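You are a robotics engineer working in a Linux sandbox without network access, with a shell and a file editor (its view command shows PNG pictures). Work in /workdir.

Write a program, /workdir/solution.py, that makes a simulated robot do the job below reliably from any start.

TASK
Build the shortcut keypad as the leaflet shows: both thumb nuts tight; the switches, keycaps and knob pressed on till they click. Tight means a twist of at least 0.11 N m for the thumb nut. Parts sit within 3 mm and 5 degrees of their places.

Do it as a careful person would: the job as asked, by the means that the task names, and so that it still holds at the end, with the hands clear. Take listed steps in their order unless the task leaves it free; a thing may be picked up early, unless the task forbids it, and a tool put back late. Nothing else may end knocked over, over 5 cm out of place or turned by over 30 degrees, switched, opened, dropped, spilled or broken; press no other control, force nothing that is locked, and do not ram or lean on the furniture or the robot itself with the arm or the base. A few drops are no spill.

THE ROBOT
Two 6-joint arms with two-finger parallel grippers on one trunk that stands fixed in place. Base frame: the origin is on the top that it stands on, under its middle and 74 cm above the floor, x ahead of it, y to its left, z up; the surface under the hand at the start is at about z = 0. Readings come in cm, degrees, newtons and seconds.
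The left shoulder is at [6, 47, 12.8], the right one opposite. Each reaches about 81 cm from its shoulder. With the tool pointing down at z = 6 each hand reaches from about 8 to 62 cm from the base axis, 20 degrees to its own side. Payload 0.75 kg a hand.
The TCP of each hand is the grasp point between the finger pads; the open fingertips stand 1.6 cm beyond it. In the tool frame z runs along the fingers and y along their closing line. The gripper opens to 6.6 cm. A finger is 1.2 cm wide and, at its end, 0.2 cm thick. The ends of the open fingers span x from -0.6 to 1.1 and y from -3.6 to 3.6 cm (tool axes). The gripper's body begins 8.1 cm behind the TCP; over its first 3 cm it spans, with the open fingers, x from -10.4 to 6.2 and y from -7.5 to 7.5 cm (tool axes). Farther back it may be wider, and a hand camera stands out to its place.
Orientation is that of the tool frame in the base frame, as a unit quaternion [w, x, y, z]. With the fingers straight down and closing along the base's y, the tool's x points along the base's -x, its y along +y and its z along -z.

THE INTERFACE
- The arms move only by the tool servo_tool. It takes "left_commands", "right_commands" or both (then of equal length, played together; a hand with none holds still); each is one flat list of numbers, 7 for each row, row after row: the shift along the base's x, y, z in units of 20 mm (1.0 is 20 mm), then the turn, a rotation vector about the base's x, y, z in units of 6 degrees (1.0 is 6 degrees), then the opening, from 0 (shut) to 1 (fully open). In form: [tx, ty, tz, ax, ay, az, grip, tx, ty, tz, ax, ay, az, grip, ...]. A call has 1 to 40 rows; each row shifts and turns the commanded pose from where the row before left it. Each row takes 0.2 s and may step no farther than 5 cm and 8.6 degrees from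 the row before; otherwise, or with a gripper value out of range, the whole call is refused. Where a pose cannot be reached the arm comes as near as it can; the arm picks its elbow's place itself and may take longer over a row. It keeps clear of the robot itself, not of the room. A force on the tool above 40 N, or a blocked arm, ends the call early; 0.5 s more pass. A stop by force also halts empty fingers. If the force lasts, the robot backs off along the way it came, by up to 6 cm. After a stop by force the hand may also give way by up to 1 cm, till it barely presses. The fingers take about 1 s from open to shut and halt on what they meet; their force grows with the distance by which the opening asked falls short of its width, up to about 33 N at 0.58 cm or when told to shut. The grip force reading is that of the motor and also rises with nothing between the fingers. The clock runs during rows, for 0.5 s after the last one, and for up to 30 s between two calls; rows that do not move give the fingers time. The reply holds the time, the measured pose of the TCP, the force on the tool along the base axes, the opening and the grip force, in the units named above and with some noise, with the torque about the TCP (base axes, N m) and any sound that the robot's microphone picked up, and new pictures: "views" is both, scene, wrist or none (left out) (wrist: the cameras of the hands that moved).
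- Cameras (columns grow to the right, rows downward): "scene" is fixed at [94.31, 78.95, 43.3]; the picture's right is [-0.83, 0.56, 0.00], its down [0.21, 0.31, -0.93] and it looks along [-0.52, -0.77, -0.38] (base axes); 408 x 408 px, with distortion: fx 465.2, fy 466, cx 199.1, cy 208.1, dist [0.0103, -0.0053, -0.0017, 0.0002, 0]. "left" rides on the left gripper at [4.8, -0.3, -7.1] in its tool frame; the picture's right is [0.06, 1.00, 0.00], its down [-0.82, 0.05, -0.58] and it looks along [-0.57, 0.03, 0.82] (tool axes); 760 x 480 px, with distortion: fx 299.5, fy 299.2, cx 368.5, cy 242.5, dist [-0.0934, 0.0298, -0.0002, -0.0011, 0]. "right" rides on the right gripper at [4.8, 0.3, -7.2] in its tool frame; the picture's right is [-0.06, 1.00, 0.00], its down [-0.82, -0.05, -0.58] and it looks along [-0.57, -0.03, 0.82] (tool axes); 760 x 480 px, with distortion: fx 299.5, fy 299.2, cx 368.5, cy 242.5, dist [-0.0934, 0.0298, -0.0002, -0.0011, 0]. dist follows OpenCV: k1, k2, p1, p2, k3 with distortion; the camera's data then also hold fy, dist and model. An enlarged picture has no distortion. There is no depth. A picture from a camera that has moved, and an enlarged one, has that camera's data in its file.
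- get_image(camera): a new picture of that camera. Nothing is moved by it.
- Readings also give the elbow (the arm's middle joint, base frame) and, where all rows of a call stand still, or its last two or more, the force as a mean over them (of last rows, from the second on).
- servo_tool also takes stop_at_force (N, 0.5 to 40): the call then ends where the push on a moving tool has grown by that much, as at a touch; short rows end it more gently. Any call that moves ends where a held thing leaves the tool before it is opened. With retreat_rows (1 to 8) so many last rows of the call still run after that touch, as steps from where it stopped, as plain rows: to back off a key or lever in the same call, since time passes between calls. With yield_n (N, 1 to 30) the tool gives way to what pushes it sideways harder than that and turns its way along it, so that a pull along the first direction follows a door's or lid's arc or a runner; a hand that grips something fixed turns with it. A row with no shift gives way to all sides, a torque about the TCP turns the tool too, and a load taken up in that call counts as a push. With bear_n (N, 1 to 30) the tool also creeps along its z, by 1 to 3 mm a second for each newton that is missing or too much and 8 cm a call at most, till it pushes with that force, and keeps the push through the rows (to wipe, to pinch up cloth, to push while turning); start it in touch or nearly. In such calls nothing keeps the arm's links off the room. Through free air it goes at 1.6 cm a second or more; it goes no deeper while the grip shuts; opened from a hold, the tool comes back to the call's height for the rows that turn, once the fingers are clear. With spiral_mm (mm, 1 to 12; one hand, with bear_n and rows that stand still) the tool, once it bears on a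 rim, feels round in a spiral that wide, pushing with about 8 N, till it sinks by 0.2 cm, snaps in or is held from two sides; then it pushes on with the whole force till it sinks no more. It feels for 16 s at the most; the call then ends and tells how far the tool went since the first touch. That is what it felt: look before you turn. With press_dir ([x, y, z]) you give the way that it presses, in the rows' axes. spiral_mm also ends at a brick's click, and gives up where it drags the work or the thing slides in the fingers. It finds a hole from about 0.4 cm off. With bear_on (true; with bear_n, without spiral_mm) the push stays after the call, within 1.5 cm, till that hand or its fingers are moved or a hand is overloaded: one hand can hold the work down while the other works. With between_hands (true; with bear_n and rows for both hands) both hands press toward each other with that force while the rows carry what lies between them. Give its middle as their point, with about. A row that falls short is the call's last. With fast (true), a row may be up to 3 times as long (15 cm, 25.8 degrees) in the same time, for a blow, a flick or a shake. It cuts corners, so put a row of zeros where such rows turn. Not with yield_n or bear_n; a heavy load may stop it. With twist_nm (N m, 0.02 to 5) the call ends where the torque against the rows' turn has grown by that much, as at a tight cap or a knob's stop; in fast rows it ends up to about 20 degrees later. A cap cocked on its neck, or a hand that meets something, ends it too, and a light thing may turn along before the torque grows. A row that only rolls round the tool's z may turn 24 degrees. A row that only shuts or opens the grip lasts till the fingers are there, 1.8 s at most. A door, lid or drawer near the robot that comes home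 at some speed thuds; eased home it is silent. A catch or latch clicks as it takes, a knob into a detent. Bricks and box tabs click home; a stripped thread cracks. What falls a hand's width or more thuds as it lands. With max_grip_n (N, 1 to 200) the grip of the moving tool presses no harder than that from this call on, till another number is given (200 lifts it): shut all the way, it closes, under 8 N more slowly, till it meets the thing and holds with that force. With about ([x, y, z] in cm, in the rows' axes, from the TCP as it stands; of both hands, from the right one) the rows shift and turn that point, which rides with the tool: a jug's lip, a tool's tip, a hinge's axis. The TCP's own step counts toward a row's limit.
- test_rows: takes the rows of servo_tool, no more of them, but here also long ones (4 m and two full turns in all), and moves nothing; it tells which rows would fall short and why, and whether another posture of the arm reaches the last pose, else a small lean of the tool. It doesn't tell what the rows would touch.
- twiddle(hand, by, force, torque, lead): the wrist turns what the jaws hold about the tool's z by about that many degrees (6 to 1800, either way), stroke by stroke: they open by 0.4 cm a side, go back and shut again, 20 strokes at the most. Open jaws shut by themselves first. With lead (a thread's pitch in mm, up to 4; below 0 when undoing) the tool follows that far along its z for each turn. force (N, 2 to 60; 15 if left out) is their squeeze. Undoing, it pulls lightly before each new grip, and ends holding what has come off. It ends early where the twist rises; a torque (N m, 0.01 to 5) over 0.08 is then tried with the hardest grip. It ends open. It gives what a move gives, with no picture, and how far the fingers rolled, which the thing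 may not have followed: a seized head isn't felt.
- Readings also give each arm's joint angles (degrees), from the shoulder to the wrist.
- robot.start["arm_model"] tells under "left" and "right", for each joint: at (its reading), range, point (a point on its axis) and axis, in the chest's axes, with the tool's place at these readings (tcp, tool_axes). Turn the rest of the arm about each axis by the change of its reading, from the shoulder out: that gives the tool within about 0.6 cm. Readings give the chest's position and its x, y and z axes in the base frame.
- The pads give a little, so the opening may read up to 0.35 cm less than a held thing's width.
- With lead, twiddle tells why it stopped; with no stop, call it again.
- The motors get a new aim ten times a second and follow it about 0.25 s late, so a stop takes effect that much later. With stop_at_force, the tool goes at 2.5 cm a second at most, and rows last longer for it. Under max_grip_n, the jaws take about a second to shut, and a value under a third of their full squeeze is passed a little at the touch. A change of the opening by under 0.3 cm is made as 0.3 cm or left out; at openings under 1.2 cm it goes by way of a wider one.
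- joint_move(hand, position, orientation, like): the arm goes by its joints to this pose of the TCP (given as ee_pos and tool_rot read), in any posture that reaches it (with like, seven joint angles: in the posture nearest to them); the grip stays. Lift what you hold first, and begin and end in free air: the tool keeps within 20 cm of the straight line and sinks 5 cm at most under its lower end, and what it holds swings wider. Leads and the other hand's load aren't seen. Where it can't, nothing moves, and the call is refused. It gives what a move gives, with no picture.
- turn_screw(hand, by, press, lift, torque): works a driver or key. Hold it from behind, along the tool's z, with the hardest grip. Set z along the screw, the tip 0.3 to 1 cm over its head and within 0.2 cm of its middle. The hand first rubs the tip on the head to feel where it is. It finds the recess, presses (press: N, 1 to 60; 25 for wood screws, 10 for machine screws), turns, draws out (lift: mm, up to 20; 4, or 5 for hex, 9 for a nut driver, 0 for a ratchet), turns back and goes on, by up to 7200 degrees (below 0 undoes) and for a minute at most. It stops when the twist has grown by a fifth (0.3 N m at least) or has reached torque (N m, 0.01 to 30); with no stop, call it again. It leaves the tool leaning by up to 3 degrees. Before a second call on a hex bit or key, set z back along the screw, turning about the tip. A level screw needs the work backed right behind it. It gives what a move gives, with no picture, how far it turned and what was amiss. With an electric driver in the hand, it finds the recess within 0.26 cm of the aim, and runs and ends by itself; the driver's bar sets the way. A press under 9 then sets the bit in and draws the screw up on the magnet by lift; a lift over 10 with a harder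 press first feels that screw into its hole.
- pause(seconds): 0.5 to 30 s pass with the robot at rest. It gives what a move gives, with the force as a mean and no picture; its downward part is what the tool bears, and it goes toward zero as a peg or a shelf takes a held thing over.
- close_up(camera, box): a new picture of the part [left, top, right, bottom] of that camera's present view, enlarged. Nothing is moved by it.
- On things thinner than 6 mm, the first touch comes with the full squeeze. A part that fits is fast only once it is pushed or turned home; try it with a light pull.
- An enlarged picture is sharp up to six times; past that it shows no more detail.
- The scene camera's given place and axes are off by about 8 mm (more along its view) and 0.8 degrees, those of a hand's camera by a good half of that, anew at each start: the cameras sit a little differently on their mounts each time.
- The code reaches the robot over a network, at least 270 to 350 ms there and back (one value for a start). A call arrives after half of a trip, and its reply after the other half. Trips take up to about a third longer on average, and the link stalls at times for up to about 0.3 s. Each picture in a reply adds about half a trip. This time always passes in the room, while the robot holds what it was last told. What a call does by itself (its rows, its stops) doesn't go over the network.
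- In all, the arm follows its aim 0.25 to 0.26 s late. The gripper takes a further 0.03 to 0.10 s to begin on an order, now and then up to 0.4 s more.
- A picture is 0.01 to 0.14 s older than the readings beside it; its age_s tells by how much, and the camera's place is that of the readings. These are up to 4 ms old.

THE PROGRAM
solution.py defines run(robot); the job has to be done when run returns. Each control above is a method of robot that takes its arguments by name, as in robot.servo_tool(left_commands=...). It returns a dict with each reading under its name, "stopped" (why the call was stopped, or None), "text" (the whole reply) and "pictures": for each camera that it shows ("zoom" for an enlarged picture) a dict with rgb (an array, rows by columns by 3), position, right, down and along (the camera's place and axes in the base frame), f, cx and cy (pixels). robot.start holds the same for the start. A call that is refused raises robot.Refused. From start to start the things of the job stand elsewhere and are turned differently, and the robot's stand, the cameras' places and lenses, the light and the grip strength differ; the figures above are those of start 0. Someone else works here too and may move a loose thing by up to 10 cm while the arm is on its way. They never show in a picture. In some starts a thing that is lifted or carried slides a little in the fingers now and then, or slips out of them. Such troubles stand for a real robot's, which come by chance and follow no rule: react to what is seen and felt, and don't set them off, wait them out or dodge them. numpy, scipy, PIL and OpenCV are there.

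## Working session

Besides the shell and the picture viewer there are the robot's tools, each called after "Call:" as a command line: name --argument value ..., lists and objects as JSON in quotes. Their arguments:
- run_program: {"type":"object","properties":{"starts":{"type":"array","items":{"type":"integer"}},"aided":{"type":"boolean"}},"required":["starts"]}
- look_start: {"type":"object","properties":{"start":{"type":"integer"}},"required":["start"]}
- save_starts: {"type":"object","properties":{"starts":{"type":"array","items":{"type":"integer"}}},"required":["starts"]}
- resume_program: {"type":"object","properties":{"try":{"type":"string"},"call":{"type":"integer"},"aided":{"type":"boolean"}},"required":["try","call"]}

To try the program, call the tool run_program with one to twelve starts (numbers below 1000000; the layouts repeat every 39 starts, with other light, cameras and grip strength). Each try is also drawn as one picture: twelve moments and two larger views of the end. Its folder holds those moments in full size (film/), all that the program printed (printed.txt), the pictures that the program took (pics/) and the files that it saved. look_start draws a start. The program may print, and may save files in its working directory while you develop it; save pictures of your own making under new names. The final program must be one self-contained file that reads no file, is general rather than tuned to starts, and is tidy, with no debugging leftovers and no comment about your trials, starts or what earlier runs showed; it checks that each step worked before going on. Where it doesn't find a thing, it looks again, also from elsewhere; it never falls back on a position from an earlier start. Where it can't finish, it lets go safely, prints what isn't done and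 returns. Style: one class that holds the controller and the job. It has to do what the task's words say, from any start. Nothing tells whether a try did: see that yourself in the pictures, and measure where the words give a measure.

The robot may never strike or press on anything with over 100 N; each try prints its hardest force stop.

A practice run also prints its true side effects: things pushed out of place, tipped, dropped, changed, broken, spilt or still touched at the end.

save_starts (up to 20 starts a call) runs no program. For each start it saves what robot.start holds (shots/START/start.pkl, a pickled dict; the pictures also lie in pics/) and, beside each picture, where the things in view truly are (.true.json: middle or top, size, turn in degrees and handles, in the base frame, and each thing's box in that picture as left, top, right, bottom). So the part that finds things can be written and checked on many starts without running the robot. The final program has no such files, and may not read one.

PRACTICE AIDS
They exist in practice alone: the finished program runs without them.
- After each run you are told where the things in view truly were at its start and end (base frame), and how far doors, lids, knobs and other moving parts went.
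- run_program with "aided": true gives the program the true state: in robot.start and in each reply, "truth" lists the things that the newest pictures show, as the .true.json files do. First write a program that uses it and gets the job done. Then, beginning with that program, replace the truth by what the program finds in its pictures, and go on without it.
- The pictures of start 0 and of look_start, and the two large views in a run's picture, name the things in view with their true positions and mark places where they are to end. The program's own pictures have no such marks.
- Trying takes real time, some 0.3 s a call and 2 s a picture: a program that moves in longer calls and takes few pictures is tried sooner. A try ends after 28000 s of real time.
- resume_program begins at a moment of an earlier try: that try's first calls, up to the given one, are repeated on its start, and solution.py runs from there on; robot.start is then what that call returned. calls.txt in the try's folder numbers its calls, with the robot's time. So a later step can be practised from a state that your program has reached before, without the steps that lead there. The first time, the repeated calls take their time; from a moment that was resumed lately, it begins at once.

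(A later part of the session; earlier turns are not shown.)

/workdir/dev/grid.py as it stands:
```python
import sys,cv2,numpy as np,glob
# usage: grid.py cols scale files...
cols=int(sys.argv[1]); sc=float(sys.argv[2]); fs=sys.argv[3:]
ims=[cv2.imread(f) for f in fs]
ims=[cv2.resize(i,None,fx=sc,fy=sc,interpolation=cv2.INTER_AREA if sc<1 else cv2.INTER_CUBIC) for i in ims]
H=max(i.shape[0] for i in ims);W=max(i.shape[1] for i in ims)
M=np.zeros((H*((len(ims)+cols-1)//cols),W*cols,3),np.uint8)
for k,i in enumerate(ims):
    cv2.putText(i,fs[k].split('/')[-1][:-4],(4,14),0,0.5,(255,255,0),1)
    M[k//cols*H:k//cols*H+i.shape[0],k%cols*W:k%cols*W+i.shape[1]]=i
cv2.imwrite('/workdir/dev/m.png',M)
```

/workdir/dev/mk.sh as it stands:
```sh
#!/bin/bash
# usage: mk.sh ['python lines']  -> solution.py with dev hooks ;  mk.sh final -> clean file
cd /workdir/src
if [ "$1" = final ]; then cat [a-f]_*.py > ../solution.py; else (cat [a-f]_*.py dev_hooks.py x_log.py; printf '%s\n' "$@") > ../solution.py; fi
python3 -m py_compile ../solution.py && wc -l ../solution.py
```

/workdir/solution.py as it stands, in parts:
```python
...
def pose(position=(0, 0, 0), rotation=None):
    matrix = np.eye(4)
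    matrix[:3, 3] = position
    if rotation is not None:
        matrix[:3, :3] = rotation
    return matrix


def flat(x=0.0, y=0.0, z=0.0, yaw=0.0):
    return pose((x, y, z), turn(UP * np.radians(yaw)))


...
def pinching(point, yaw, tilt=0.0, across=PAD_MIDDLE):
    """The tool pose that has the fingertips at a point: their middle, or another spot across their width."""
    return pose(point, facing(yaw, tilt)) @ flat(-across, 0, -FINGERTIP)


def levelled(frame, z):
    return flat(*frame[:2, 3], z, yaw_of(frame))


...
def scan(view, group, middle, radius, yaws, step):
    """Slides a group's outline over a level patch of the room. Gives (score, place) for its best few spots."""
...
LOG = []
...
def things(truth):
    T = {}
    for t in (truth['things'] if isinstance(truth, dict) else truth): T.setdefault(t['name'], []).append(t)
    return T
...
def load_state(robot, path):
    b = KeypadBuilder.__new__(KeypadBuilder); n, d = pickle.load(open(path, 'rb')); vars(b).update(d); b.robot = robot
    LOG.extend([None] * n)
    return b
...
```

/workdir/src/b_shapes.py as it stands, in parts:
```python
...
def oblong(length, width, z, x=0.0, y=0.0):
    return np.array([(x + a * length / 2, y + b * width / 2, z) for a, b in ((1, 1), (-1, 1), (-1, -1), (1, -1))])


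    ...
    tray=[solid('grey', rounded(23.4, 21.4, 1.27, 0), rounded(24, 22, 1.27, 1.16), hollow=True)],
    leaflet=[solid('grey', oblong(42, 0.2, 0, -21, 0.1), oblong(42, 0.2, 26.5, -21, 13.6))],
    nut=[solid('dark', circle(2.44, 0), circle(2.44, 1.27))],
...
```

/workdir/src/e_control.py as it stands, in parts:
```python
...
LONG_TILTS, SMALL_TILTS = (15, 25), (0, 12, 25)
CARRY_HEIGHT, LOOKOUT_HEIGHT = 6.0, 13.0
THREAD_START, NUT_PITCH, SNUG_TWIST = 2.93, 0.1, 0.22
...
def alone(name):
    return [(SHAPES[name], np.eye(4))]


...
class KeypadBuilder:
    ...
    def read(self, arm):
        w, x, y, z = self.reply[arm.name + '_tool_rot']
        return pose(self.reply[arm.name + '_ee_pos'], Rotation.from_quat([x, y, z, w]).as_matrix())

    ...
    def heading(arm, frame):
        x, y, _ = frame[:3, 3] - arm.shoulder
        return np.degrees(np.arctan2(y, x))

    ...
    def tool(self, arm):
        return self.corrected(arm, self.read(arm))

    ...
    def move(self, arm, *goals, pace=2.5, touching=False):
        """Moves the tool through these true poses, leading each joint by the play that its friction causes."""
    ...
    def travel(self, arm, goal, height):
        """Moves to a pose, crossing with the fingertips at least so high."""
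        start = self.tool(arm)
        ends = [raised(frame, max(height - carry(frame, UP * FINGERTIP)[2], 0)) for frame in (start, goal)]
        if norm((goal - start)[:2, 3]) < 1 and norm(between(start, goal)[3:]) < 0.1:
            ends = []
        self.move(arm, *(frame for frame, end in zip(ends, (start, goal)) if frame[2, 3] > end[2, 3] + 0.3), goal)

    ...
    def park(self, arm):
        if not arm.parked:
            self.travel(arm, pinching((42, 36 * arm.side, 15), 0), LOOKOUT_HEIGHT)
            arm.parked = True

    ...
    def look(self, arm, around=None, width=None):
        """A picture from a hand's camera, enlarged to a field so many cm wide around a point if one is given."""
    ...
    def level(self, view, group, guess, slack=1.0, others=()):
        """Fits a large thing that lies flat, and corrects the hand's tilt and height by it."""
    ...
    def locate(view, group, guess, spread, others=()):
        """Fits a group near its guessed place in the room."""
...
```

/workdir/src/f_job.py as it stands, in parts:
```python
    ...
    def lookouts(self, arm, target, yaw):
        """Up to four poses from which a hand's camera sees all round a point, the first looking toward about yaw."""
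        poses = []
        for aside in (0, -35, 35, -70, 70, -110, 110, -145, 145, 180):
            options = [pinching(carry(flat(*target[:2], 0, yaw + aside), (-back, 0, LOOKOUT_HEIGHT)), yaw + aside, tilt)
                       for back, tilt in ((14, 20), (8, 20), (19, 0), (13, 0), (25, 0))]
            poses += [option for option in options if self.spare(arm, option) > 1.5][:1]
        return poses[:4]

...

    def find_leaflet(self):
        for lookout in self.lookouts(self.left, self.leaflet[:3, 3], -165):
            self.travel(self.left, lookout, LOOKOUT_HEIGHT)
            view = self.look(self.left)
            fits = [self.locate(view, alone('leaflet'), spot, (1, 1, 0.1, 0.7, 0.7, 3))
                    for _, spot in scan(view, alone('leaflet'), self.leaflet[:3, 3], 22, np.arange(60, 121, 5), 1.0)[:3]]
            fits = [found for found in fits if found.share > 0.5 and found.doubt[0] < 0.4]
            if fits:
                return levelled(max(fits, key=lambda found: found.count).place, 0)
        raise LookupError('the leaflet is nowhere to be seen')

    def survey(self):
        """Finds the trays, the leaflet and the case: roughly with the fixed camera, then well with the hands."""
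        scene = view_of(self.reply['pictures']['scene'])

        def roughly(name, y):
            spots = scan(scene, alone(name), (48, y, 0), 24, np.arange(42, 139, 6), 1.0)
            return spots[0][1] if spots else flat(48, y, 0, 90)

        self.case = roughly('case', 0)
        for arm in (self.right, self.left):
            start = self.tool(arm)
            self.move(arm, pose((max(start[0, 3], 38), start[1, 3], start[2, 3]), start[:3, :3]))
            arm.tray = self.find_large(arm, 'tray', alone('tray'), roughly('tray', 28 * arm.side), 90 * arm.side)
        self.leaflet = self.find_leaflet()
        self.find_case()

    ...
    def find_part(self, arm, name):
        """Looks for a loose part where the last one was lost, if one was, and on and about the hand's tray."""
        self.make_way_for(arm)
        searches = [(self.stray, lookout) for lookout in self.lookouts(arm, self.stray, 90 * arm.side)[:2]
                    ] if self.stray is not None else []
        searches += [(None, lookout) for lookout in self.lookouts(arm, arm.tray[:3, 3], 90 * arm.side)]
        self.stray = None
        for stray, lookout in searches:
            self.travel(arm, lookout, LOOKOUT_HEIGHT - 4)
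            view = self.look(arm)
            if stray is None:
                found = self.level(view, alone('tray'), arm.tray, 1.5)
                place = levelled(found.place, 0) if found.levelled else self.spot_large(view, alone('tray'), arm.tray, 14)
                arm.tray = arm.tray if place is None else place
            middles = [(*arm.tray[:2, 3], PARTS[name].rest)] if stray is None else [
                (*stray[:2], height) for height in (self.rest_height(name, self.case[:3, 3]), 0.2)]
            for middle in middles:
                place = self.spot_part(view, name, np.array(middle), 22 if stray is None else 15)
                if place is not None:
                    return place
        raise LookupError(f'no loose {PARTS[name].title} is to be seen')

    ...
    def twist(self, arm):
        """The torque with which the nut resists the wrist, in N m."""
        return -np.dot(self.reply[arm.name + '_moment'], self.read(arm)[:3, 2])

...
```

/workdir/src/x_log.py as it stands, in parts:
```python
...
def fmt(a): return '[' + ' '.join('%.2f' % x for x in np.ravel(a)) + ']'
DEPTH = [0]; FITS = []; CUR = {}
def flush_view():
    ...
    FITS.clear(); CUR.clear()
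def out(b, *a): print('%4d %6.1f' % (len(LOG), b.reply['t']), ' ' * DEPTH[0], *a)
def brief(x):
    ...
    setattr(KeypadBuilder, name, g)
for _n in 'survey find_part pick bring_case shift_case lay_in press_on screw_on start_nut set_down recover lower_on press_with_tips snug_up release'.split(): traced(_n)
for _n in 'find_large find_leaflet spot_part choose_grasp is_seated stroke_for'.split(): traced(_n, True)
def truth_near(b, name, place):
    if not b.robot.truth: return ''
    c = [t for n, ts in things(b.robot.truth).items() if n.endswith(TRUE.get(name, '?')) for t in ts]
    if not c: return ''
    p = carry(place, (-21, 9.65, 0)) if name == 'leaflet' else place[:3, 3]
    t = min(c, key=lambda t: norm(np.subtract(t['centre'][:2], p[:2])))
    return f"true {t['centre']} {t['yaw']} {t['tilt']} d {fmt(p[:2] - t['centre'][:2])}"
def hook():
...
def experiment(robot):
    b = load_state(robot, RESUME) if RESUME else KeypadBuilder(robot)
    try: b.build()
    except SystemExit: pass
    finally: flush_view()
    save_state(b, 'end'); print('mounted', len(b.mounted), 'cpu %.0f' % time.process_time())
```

```bash
cd /workdir; python3 dev/grid.py 3 0.85 runs/024_start0/v0011.jpg runs/024_start4/v0010.jpg runs/024_start4/v0012.jpg runs/024_start4/v0014.jpg runs/024_start13/v0011.jpg runs/024_start13/v0013.jpg; ls runs/024_start4/pics
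```

```text
000_left.json
000_left.png
000_right.json
000_right.png
000_scene.json
000_scene.png
006_right.json
006_right.png
011_left.json
011_left.png
014_left.json
014_left.png
016_left.json
016_left.png
019_left.json
019_left.png
024_right.json
024_right.png
```

View /workdir/dev/m.png

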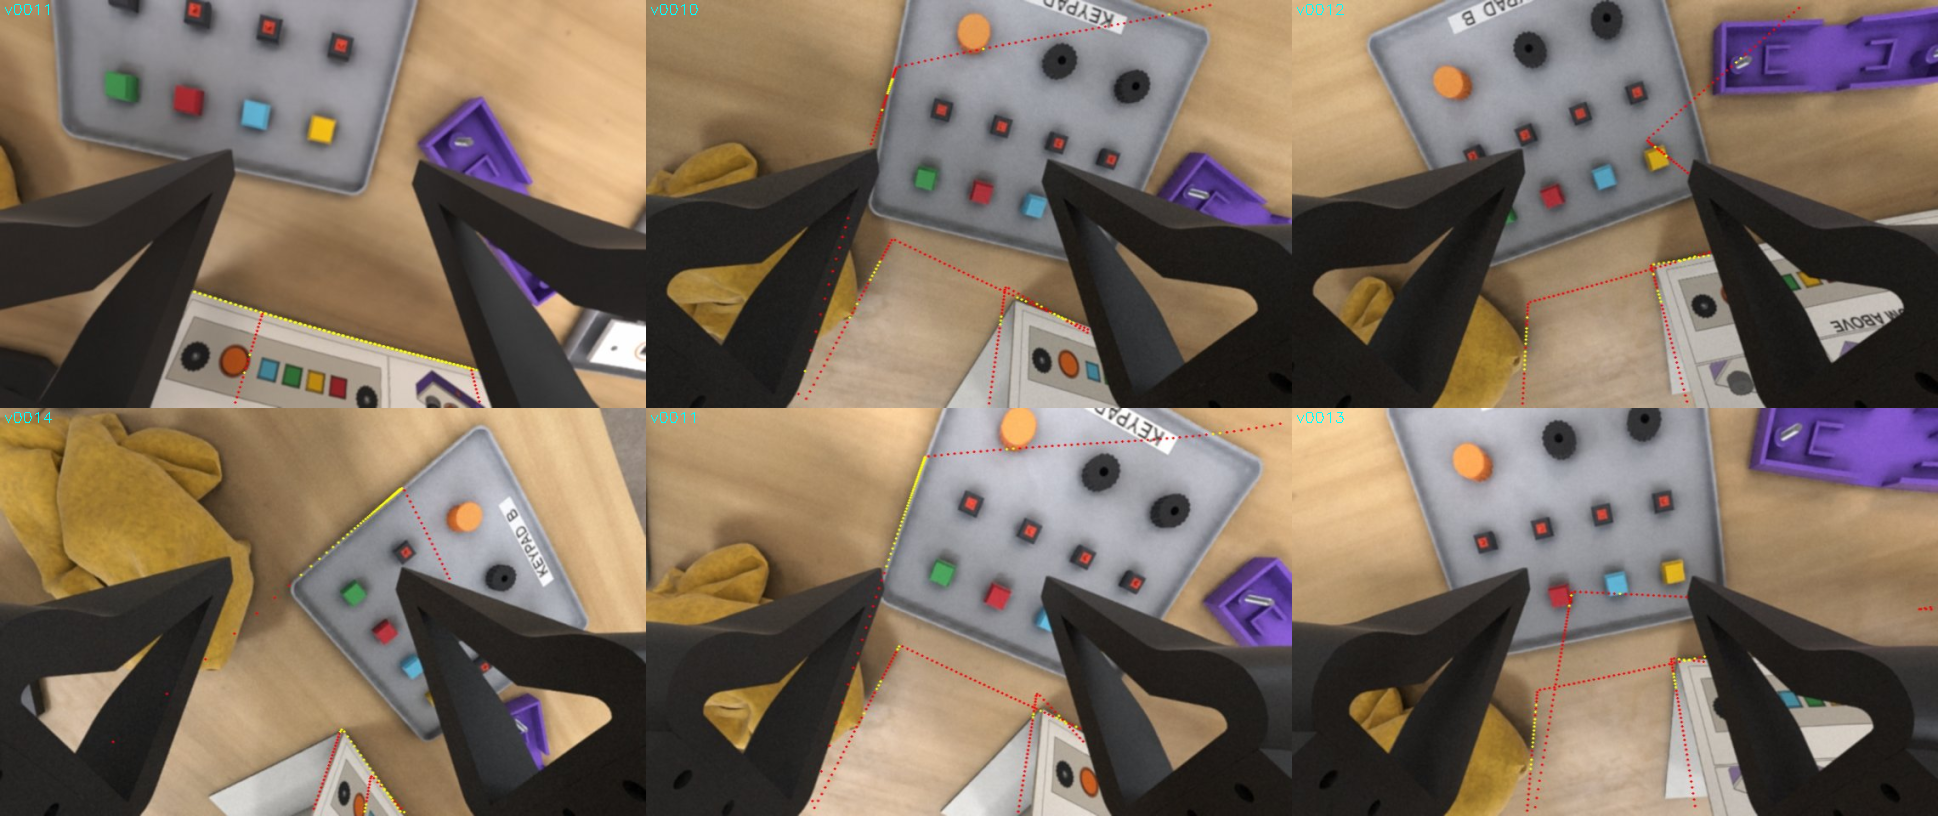

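```bash
cd /workdir; python3 dev/grid.py 6 0.42 $(for s in 0 1 4 13 16 20 12 31 35 27 5 9; do echo shots/$s/pics/000_left.png shots/$s/pics/000_right.png; done); python3 - <<'E'
import pickle
for s in range(0,39):
    d=pickle.load(open(f'/workdir/shots/{s}/start.pkl','rb')); print(s,[round(x) for x in d['left_ee_pos']+d['right_ee_pos']],end='; ')
E
```

```text
0 [29, 30, 30, 29, -2, 21]; 1 [34, 25, 26, 35, -8, 21]; 2 [37, 19, 21, 27, -10, 21]; 3 [32, 73, 20, 27, -11, 21]; 4 [30, 18, 25, 33, -13, 21]; 5 [39, 39, 28, 35, -7, 21]; 6 [37, 20, 21, 33, -13, 21]; 7 [32, 14, 23, 33, -12, 21]; 8 [32, 16, 25, 27, -11, 21]; 9 [32, 16, 25, 34, -10, 21]; 10 [28, 22, 33, 29, -1, 21]; 11 [31, 73, 20, 34, -10, 24]; 12 [28, 22, 30, 29, -3, 21]; 13 [37, 20, 21, 27, -9, 21]; 14 [37, 19, 21, 27, -10, 27]; 15 [34, 25, 21, 28, -6, 25]; 16 [32, 73, 20, 32, -16, 24]; 17 [30, 19, 28, 35, -5, 21]; 18 [34, 25, 27, 35, -5, 21]; 19 [37, 20, 21, 32, -15, 21]; 20 [36, 21, 21, 26, -12, 21]; 21 [33, 13, 21, 34, -11, 21]; 22 [37, 20, 21, 33, -14, 21]; 23 [36, 21, 21, 32, -15, 27]; 24 [37, 20, 21, 27, -9, 27]; 25 [40, 44, 24, 29, 0, 21]; 26 [31, 18, 25, 28, -9, 28]; 27 [36, 34, 29, 34, -8, 21]; 28 [30, 29, 27, 29, 0, 21]; 29 [29, 20, 29, 35, -7, 21]; 30 [38, 19, 21, 28, -8, 25]; 31 [32, 73, 20, 34, -9, 21]; 32 [36, 32, 28, 28, -6, 27]; 33 [32, 16, 29, 34, -9, 21]; 34 [28, 21, 31, 35, -3, 21]; 35 [31, 73, 20, 34, -11, 21]; 36 [38, 18, 21, 33, -12, 21]; 37 [38, 18, 21, 34, -11, 25]; 38 [31, 18, 29, 33, -13, 26]; 
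```

View /workdir/dev/m.png

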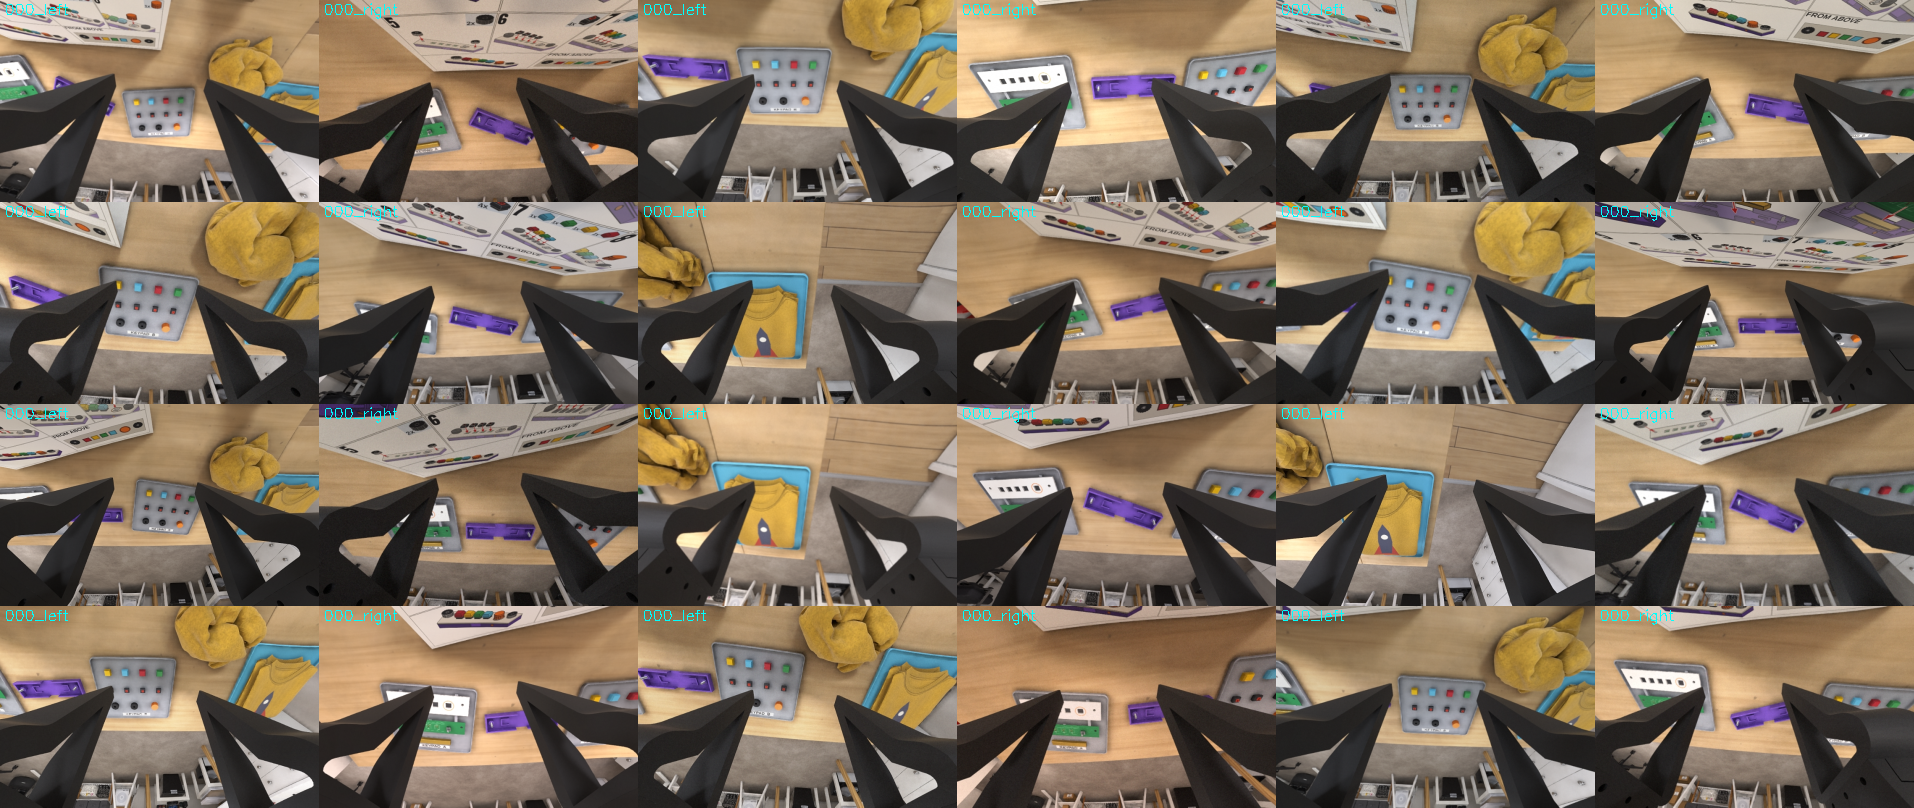

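```bash
cd /workdir
python3 - <<'E'
p='src/f_job.py'; s=open(p).read()
def between(a,b,new):
    global s
    i=s.index(a); j=s.index(b,i); s=s[:i]+new+s[j:]
s=s.replace("((14, 20), (8, 20), (19, 0), (13, 0), (25, 0))","((3, 20), (8, 20), (8, 0), (13, 0), (19, 0), (25, 0))")
between("    def find_leaflet","    def survey",'''    def find_leaflet(self):
        for x, y in ((36, 17), (36, 27), (33, 20)):
            self.travel(self.left, pinching((x, y, LOOKOUT_HEIGHT + 2), 0, 28), LOOKOUT_HEIGHT)
            view = self.look(self.left)
            self.level(view, alone('tray'), self.left.tray)
            fits = [self.locate(view, alone('leaflet'), spot, (1, 1, 0.1, 0.7, 0.7, 3))
                    for _, spot in scan(view, alone('leaflet'), (x - 6, y, 0), 16, np.arange(60, 121, 5), 1.0)[:3]]
            fits = [found for found in fits if found.share > 0.6 and max(found.doubt[:2]) < 0.5]
            if fits:
                return levelled(max(fits, key=lambda found: found.share * found.count).place, 0)
        raise LookupError('the leaflet is nowhere to be seen')

    def square_up(self, arm):
        """Corrects a hand's heading by how far its tray seems to shift when the hand moves."""
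        start = self.tool(arm)
        self.move(arm, pose(flat(yaw=self.heading(arm, start))[:3, 0] * -14) @ start)
        view = self.look(arm)
        found = self.level(view, alone('tray'), arm.tray, 1.0)
        way, slip = (self.tool(arm) - start)[:3, 3], (found.place - arm.tray)[:3, 3]
        angle = np.cross(way, slip)[2] / (way @ way)
        if found.levelled and abs(angle) < 0.15 and abs(way @ slip) < 0.06 * (way @ way):
            arm.twist[2] += angle
            arm.tray = levelled(self.tool(arm) @ inv(arm.eye) @ found.pose, 0)

''')
s=s.replace('''            start = self.tool(arm)
            self.move(arm, pose((max(start[0, 3], 38), start[1, 3], start[2, 3]), start[:3, :3]))
''','').replace('''28 * arm.side), 90 * arm.side)
''','''28 * arm.side), 90 * arm.side)
            self.square_up(arm)
''').replace("        view = self.look(arm)\n        found = self.level(view, alone('tray'), arm.tray, 1.0)\n        way","        found = self.level(self.look(arm), alone('tray'), arm.tray, 1.0)\n        way")
open(p,'w').write(s)
p='src/e_control.py'; s=open(p).read()
s=s.replace("6.0, 13.0","6.0, 15.0").replace("pinching((42, 36 * arm.side, 15), 0), LOOKOUT_HEIGHT)","pinching((42, 36 * arm.side, LOOKOUT_HEIGHT), 0), LOOKOUT_HEIGHT - 2)")
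open(p,'w').write(s)
p='src/b_shapes.py'; s=open(p).read()
s=s.replace("oblong(42, 0.2, 0, -21, 0.1)","oblong(42, 19.3, 0, -21, 9.65)")
open(p,'w').write(s)
p='src/x_log.py'; s=open(p).read()
s=s.replace("def out(b, *a): print('%4d %6.1f' % (len(LOG), b.reply['t']), ' ' * DEPTH[0], *a)","""TRACE = open('trace.txt', 'w'); say = print
def print(*a, **k):
    say(*a, file=TRACE, flush=True)
    if not str(a[0]).startswith(('==', '   !')): say(*a)
def out(b, *a): say('%4d %6.1f' % (len(LOG), b.reply['t']), ' ' * DEPTH[0], *a, file=TRACE, flush=True)""")
s=s.replace("'survey find_part","'survey square_up find_part")
s=s.replace("""    if not b.robot.truth: return ''
    c = [t for n, ts in things(b.robot.truth).items()""","""    if not b.robot.truth: return ''
    KNOWN.update(things(b.robot.truth))
    c = [t for n, ts in KNOWN.items()""").replace("DEPTH = [0];","DEPTH = [0]; KNOWN = {};")
s=s.replace("hook()\nSTOP","hook()\nTRAYS = {}\nSTOP")
s=s.replace("    b = load_state(robot, RESUME)","    if robot.truth: KNOWN.update(things(robot.truth))\n    b = load_state(robot, RESUME)")
open(p,'w').write(s)
E
dev/mk.sh 'STOP_AFTER=0'
```

```text
1565 ../solution.py
```

Call:
run_program --starts '[0,1,4,16,12,35]' --aided true

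```text
start 0: the program ran to its end; ended at 44 s after 14 calls; force stops 0; side effects: none; picture: runs/025_start0/film.png
truly, at the start (base frame, cm): keypad case middle [48.9, 7.2, 1.6], turned 65.0 degrees; brass weight middle [56.2, -17.9, 0.9], turned 103.0 degrees; keypad board middle [50.3, -19.2, 2.0], turned 103.0 degrees; switch plate middle [43.3, -20.8, 1.5], turned 103.0 degrees; thumb nut middle [60.2, 27.7, 1.1], turned 100.0 degrees; thumb nut middle [59.0, 34.1, 1.1], turned 100.0 degrees; key switch middle [54.4, 26.1, 1.2], turned 100.0 degrees; key switch middle [53.4, 31.0, 1.2], turned 100.0 degrees; key switch middle [52.5, 35.9, 1.2], turned 100.0 degrees; key switch middle [51.6, 40.9, 1.2], turned 100.0 degrees; red keycap middle [46.8, 34.9, 1.0], turned 100.0 degrees; yellow keycap middle [48.7, 25.0, 1.0], turned 100.0 degrees; green keycap middle [45.9, 39.8, 1.0], turned 100.0 degrees; blue keycap middle [47.7, 30.0, 1.0], turned 100.0 degrees; volume knob middle [57.7, 41.0, 1.3], turned 100.0 degrees; leaflet middle [22.0, 9.6, 13.3], turned 92.0 degrees
truly, at the end (base frame, cm): keypad case middle [48.9, 7.2, 1.6], turned 65.0 degrees; brass weight middle [56.2, -17.9, 0.9], turned 103.0 degrees; keypad board middle [50.3, -19.2, 2.0], turned 103.0 degrees; switch plate middle [43.3, -20.8, 1.5], turned 103.0 degrees; thumb nut middle [60.2, 27.7, 1.1], turned 100.0 degrees; thumb nut middle [59.0, 34.1, 1.1], turned 100.0 degrees; key switch middle [54.4, 26.1, 1.2], turned 100.0 degrees; key switch middle [53.4, 31.0, 1.2], turned 100.0 degrees; key switch middle [52.5, 35.9, 1.2], turned 100.0 degrees; key switch middle [51.6, 40.9, 1.2], turned 100.0 degrees; red keycap middle [46.8, 34.9, 1.0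], turned 100.0 degrees; yellow keycap middle [48.7, 25.0, 1.0], turned 100.0 degrees; green keycap middle [45.9, 39.8, 1.0], turned 100.0 degrees; blue keycap middle [47.7, 30.0, 1.0], turned 100.0 degrees; volume knob middle [57.7, 41.0, 1.3], turned 100.0 degrees; keypad board tray middle [49.6, -19.4, 0.7], turned 103.0 degrees
mounted 0 cpu 10

start 1: the program ran to its end; ended at 53 s after 17 calls; force stops 0; side effects: none; picture: runs/025_start1/film.png
truly, at the start (base frame, cm): keypad case middle [43.8, -1.9, 1.6], turned 89.0 degrees; brass weight middle [52.7, -28.0, 0.9], turned 90.0 degrees; keypad board middle [46.7, -27.9, 2.0], turned 90.0 degrees; switch plate middle [39.5, -27.9, 1.5], turned 90.0 degrees; thumb nut middle [53.6, 17.3, 1.1], turned 93.0 degrees; thumb nut middle [53.2, 23.8, 1.1], turned 93.0 degrees; key switch middle [47.7, 16.4, 1.2], turned 93.0 degrees; key switch middle [47.4, 21.4, 1.2], turned 93.0 degrees; key switch middle [47.1, 26.4, 1.2], turned 93.0 degrees; key switch middle [46.8, 31.4, 1.2], turned 93.0 degrees; red keycap middle [41.3, 26.1, 1.0], turned 93.0 degrees; yellow keycap middle [41.9, 16.1, 1.0], turned 93.0 degrees; green keycap middle [41.0, 31.0, 1.0], turned 93.0 degrees; blue keycap middle [41.6, 21.1, 1.0], turned 93.0 degrees; volume knob middle [52.8, 30.8, 1.3], turned 93.0 degrees; leaflet middle [16.0, 0.8, 13.3], turned 90.0 degrees
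truly, at the end (base frame, cm): keypad case middle [43.8, -1.9, 1.6], turned 89.0 degrees; brass weight middle [52.7, -28.0, 0.9], turned 90.0 degrees; keypad board middle [46.7, -27.9, 2.0], turned 90.0 degrees; switch plate middle [39.5, -27.9, 1.5], turned 90.0 degrees; thumb nut middle [53.6, 17.3, 1.1], turned 93.0 degrees; thumb nut middle [53.2, 23.8, 1.1], turned 93.0 degrees; key switch middle [47.7, 16.4, 1.2], turned 93.0 degrees; key switch middle [47.4, 21.4, 1.2], turned 93.0 degrees; key switch middle [47.1, 26.4, 1.2], turned 93.0 degrees; key switch middle [46.8, 31.4, 1.2], turned 93.0 degrees; red keycap middle [41.3, 26.1, 1.0], turned 93.0 degrees; yellow keycap middle [41.9, 16.1, 1.0], turned 93.0 degrees; green keycap middle [41.0, 31.0, 1.0], turned 93.0 degrees; blue keycap middle [41.6, 21.1, 1.0], turned 93.0 degrees; volume knob middle [52.8, 30.8, 1.3], turned 93.0 degrees; keypad switch tray middle [48.0, 24.0, 0.6], turned 93.0 degrees
mounted 0 cpu 12

start 4: the program ran to its end; ended at 48 s after 15 calls; force stops 0; side effects: none; picture: runs/025_start4/film.png
truly, at the start (base frame, cm): keypad case middle [48.7, -5.9, 1.6], turned 76.0 degrees; brass weight middle [58.6, -33.0, 0.9], turned 107.0 degrees; keypad board middle [52.8, -34.7, 2.0], turned 107.0 degrees; switch plate middle [46.0, -36.8, 1.5], turned 107.0 degrees; thumb nut middle [56.7, 12.0, 1.1], turned 92.0 degrees; thumb nut middle [56.5, 18.5, 1.1], turned 92.0 degrees; key switch middle [50.7, 11.3, 1.2], turned 92.0 degrees; key switch middle [50.6, 16.3, 1.2], turned 92.0 degrees; key switch middle [50.4, 21.3, 1.2], turned 92.0 degrees; key switch middle [50.3, 26.3, 1.2], turned 92.0 degrees; red keycap middle [44.6, 21.1, 1.0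], turned 92.0 degrees; yellow keycap middle [44.9, 11.1, 1.0], turned 92.0 degrees; green keycap middle [44.5, 26.1, 1.0], turned 92.0 degrees; blue keycap middle [44.8, 16.1, 1.0], turned 92.0 degrees; volume knob middle [56.3, 25.5, 1.3], turned 92.0 degrees; leaflet middle [22.0, -5.5, 13.3], turned 82.0 degrees
truly, at the end (base frame, cm): keypad case middle [48.7, -5.9, 1.6], turned 76.0 degrees; brass weight middle [58.6, -33.0, 0.9], turned 107.0 degrees; keypad board middle [52.8, -34.7, 2.0], turned 107.0 degrees; switch plate middle [46.0, -36.8, 1.5], turned 107.0 degrees; thumb nut middle [56.7, 12.0, 1.1], turned 92.0 degrees; thumb nut middle [56.5, 18.5, 1.1], turned 92.0 degrees; key switch middle [50.7, 11.3, 1.2], turned 92.0 degrees; key switch middle [50.6, 16.3, 1.2], turned 92.0 degrees; key switch middle [50.4, 21.3, 1.2], turned 92.0 degrees; key switch middle [50.3, 26.3, 1.2], turned 92.0 degrees; red keycap middle [44.6, 21.1, 1.0], turned 92.0 degrees; yellow keycap middle [44.9, 11.1, 1.0], turned 92.0 degrees; green keycap middle [44.5, 26.1, 1.0], turned 92.0 degrees; blue keycap middle [44.8, 16.1, 1.0], turned 92.0 degrees; volume knob middle [56.3, 25.5, 1.3], turned 92.0 degrees; yellow t-shirt middle [32.9, 40.2, 3.1], its own corners (two of the hem, then the upper outer ends) [[29.5, 43.0, 0.2], [35.3, 41.9, 0.1], [41.5, 43.4, 0.1], [28.1, 36.5, 0.1]], the middle of its top edge [38.5, 38.6, 2.2], 20% lying open
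mounted 0 cpu 10

start 16: the program ran to its end; ended at 48 s after 15 calls; force stops 0; side effects: none; picture: runs/025_start16/film.png
truly, at the start (base frame, cm): keypad case middle [49.5, -8.0, 1.6], turned 102.0 degrees; brass weight middle [58.7, -34.7, 0.9], turned 100.0 degrees; keypad board middle [52.7, -35.7, 2.0], turned 100.0 degrees; switch plate middle [45.7, -36.9, 1.5], turned 100.0 degrees; thumb nut middle [56.7, 12.0, 1.1], turned 90.0 degrees; thumb nut middle [56.7, 18.5, 1.1], turned 90.0 degrees; key switch middle [50.7, 11.5, 1.2], turned 90.0 degrees; key switch middle [50.7, 16.5, 1.2], turned 90.0 degrees; key switch middle [50.7, 21.5, 1.2], turned 90.0 degrees; key switch middle [50.7, 26.5, 1.2], turned 90.0 degrees; red keycap middle [44.9, 21.5, 1.0], turned 90.0 degrees; yellow keycap middle [44.9, 11.5, 1.0], turned 90.0 degrees; green keycap middle [44.9, 26.5, 1.0], turned 90.0 degrees; blue keycap middle [44.9, 16.5, 1.0], turned 90.0 degrees; volume knob middle [56.7, 25.5, 1.3], turned 90.0 degrees; leaflet middle [23.5, -9.7, 13.3], turned 77.0 degrees
truly, at the end (base frame, cm): keypad case middle [49.5, -8.0, 1.6], turned 102.0 degrees; brass weight middle [58.7, -34.7, 0.9], turned 100.0 degrees; keypad board middle [52.7, -35.7, 2.0], turned 100.0 degrees; switch plate middle [45.7, -36.9, 1.5], turned 100.0 degrees; thumb nut middle [56.7, 12.0, 1.1], turned 90.0 degrees; thumb nut middle [56.7, 18.5, 1.1], turned 90.0 degrees; key switch middle [50.7, 11.5, 1.2], turned 90.0 degrees; key switch middle [50.7, 16.5, 1.2], turned 90.0 degrees; key switch middle [50.7, 21.5, 1.2], turned 90.0 degrees; key switch middle [50.7, 26.5, 1.2], turned 90.0 degrees; red keycap middle [44.9, 21.5, 1.0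], turned 90.0 degrees; yellow keycap middle [44.9, 11.5, 1.0], turned 90.0 degrees; green keycap middle [44.9, 26.5, 1.0], turned 90.0 degrees; blue keycap middle [44.9, 16.5, 1.0], turned 90.0 degrees; volume knob middle [56.7, 25.5, 1.3], turned 90.0 degrees; yellow t-shirt middle [32.9, 40.2, 3.1], its own corners (two of the hem, then the upper outer ends) [[29.5, 43.0, 0.2], [35.3, 41.9, 0.1], [41.5, 43.4, 0.1], [28.1, 36.5, 0.1]], the middle of its top edge [38.5, 38.6, 2.2], 20% lying open
mounted 0 cpu 9

start 12: the program ran to its end; ended at 45 s after 14 calls; force stops 0; side effects: none; picture: runs/025_start12/film.png
truly, at the start (base frame, cm): keypad case middle [52.4, 2.5, 1.6], turned 90.0 degrees; brass weight middle [59.3, -21.6, 0.9], turned 94.0 degrees; keypad board middle [53.3, -22.1, 2.0], turned 94.0 degrees; switch plate middle [46.2, -22.6, 1.5], turned 94.0 degrees; thumb nut middle [55.0, 21.2, 1.1], turned 82.0 degrees; thumb nut middle [55.8, 27.7, 1.1], turned 82.0 degrees; key switch middle [49.0, 21.5, 1.2], turned 82.0 degrees; key switch middle [49.6, 26.5, 1.2], turned 82.0 degrees; key switch middle [50.3, 31.4, 1.2], turned 82.0 degrees; key switch middle [50.9, 36.4, 1.2], turned 82.0 degrees; red keycap middle [44.5, 32.2, 1.0], turned 82.0 degrees; yellow keycap middle [43.2, 22.3, 1.0], turned 82.0 degrees; green keycap middle [45.2, 37.2, 1.0], turned 82.0 degrees; blue keycap middle [43.9, 27.2, 1.0], turned 82.0 degrees; volume knob middle [56.8, 34.6, 1.3], turned 82.0 degrees; leaflet middle [21.2, 0.4, 13.3], turned 104.0 degrees
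truly, at the end (base frame, cm): keypad case middle [52.4, 2.5, 1.6], turned 90.0 degrees; brass weight middle [59.3, -21.6, 0.9], turned 94.0 degrees; keypad board middle [53.3, -22.1, 2.0], turned 94.0 degrees; switch plate middle [46.2, -22.6, 1.5], turned 94.0 degrees; thumb nut middle [55.0, 21.2, 1.1], turned 82.0 degrees; thumb nut middle [55.8, 27.7, 1.1], turned 82.0 degrees; key switch middle [49.0, 21.5, 1.2], turned 82.0 degrees; key switch middle [49.6, 26.5, 1.2], turned 82.0 degrees; key switch middle [50.3, 31.4, 1.2], turned 82.0 degrees; key switch middle [50.9, 36.4, 1.2], turned 82.0 degrees; red keycap middle [44.5, 32.2, 1.0], turned 82.0 degrees; yellow keycap middle [43.2, 22.3, 1.0], turned 82.0 degrees; green keycap middle [45.2, 37.2, 1.0], turned 82.0 degrees; blue keycap middle [43.9, 27.2, 1.0], turned 82.0 degrees; volume knob middle [56.8, 34.6, 1.3], turned 82.0 degrees; keypad switch tray middle [50.7, 28.9, 0.6], turned 82.0 degrees
mounted 0 cpu 10

start 35: the program ran to its end; ended at 48 s after 15 calls; force stops 0; side effects: none; picture: runs/025_start35/film.png
truly, at the start (base frame, cm): keypad case middle [50.5, -7.9, 1.6], turned 62.0 degrees; brass weight middle [59.0, -33.1, 0.9], turned 85.0 degrees; keypad board middle [53.0, -32.7, 2.0], turned 85.0 degrees; switch plate middle [45.9, -32.1, 1.5], turned 85.0 degrees; thumb nut middle [56.2, 12.1, 1.1], turned 94.0 degrees; thumb nut middle [55.8, 18.6, 1.1], turned 94.0 degrees; key switch middle [50.2, 11.2, 1.2], turned 94.0 degrees; key switch middle [49.9, 16.2, 1.2], turned 94.0 degrees; key switch middle [49.6, 21.2, 1.2], turned 94.0 degrees; key switch middle [49.2, 26.2, 1.2], turned 94.0 degrees; red keycap middle [43.8, 20.8, 1.0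], turned 94.0 degrees; yellow keycap middle [44.5, 10.8, 1.0], turned 94.0 degrees; green keycap middle [43.4, 25.8, 1.0], turned 94.0 degrees; blue keycap middle [44.1, 15.8, 1.0], turned 94.0 degrees; volume knob middle [55.3, 25.6, 1.3], turned 94.0 degrees; leaflet middle [22.1, -5.7, 13.3], turned 106.0 degrees
truly, at the end (base frame, cm): keypad case middle [50.5, -7.9, 1.6], turned 62.0 degrees; brass weight middle [59.0, -33.1, 0.9], turned 85.0 degrees; keypad board middle [53.0, -32.7, 2.0], turned 85.0 degrees; switch plate middle [45.9, -32.1, 1.5], turned 85.0 degrees; thumb nut middle [56.2, 12.1, 1.1], turned 94.0 degrees; thumb nut middle [55.8, 18.6, 1.1], turned 94.0 degrees; key switch middle [50.2, 11.2, 1.2], turned 94.0 degrees; key switch middle [49.9, 16.2, 1.2], turned 94.0 degrees; key switch middle [49.6, 21.2, 1.2], turned 94.0 degrees; key switch middle [49.2, 26.2, 1.2], turned 94.0 degrees; red keycap middle [43.8, 20.8, 1.0], turned 94.0 degrees; yellow keycap middle [44.5, 10.8, 1.0], turned 94.0 degrees; green keycap middle [43.4, 25.8, 1.0], turned 94.0 degrees; blue keycap middle [44.1, 15.8, 1.0], turned 94.0 degrees; volume knob middle [55.3, 25.6, 1.3], turned 94.0 degrees; yellow t-shirt middle [32.9, 40.2, 3.1], its own corners (two of the hem, then the upper outer ends) [[29.5, 43.0, 0.2], [35.3, 41.9, 0.1], [41.5, 43.4, 0.1], [28.1, 36.5, 0.1]], the middle of its top edge [38.5, 38.6, 2.2], 20% lying open
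mounted 0 cpu 10
```

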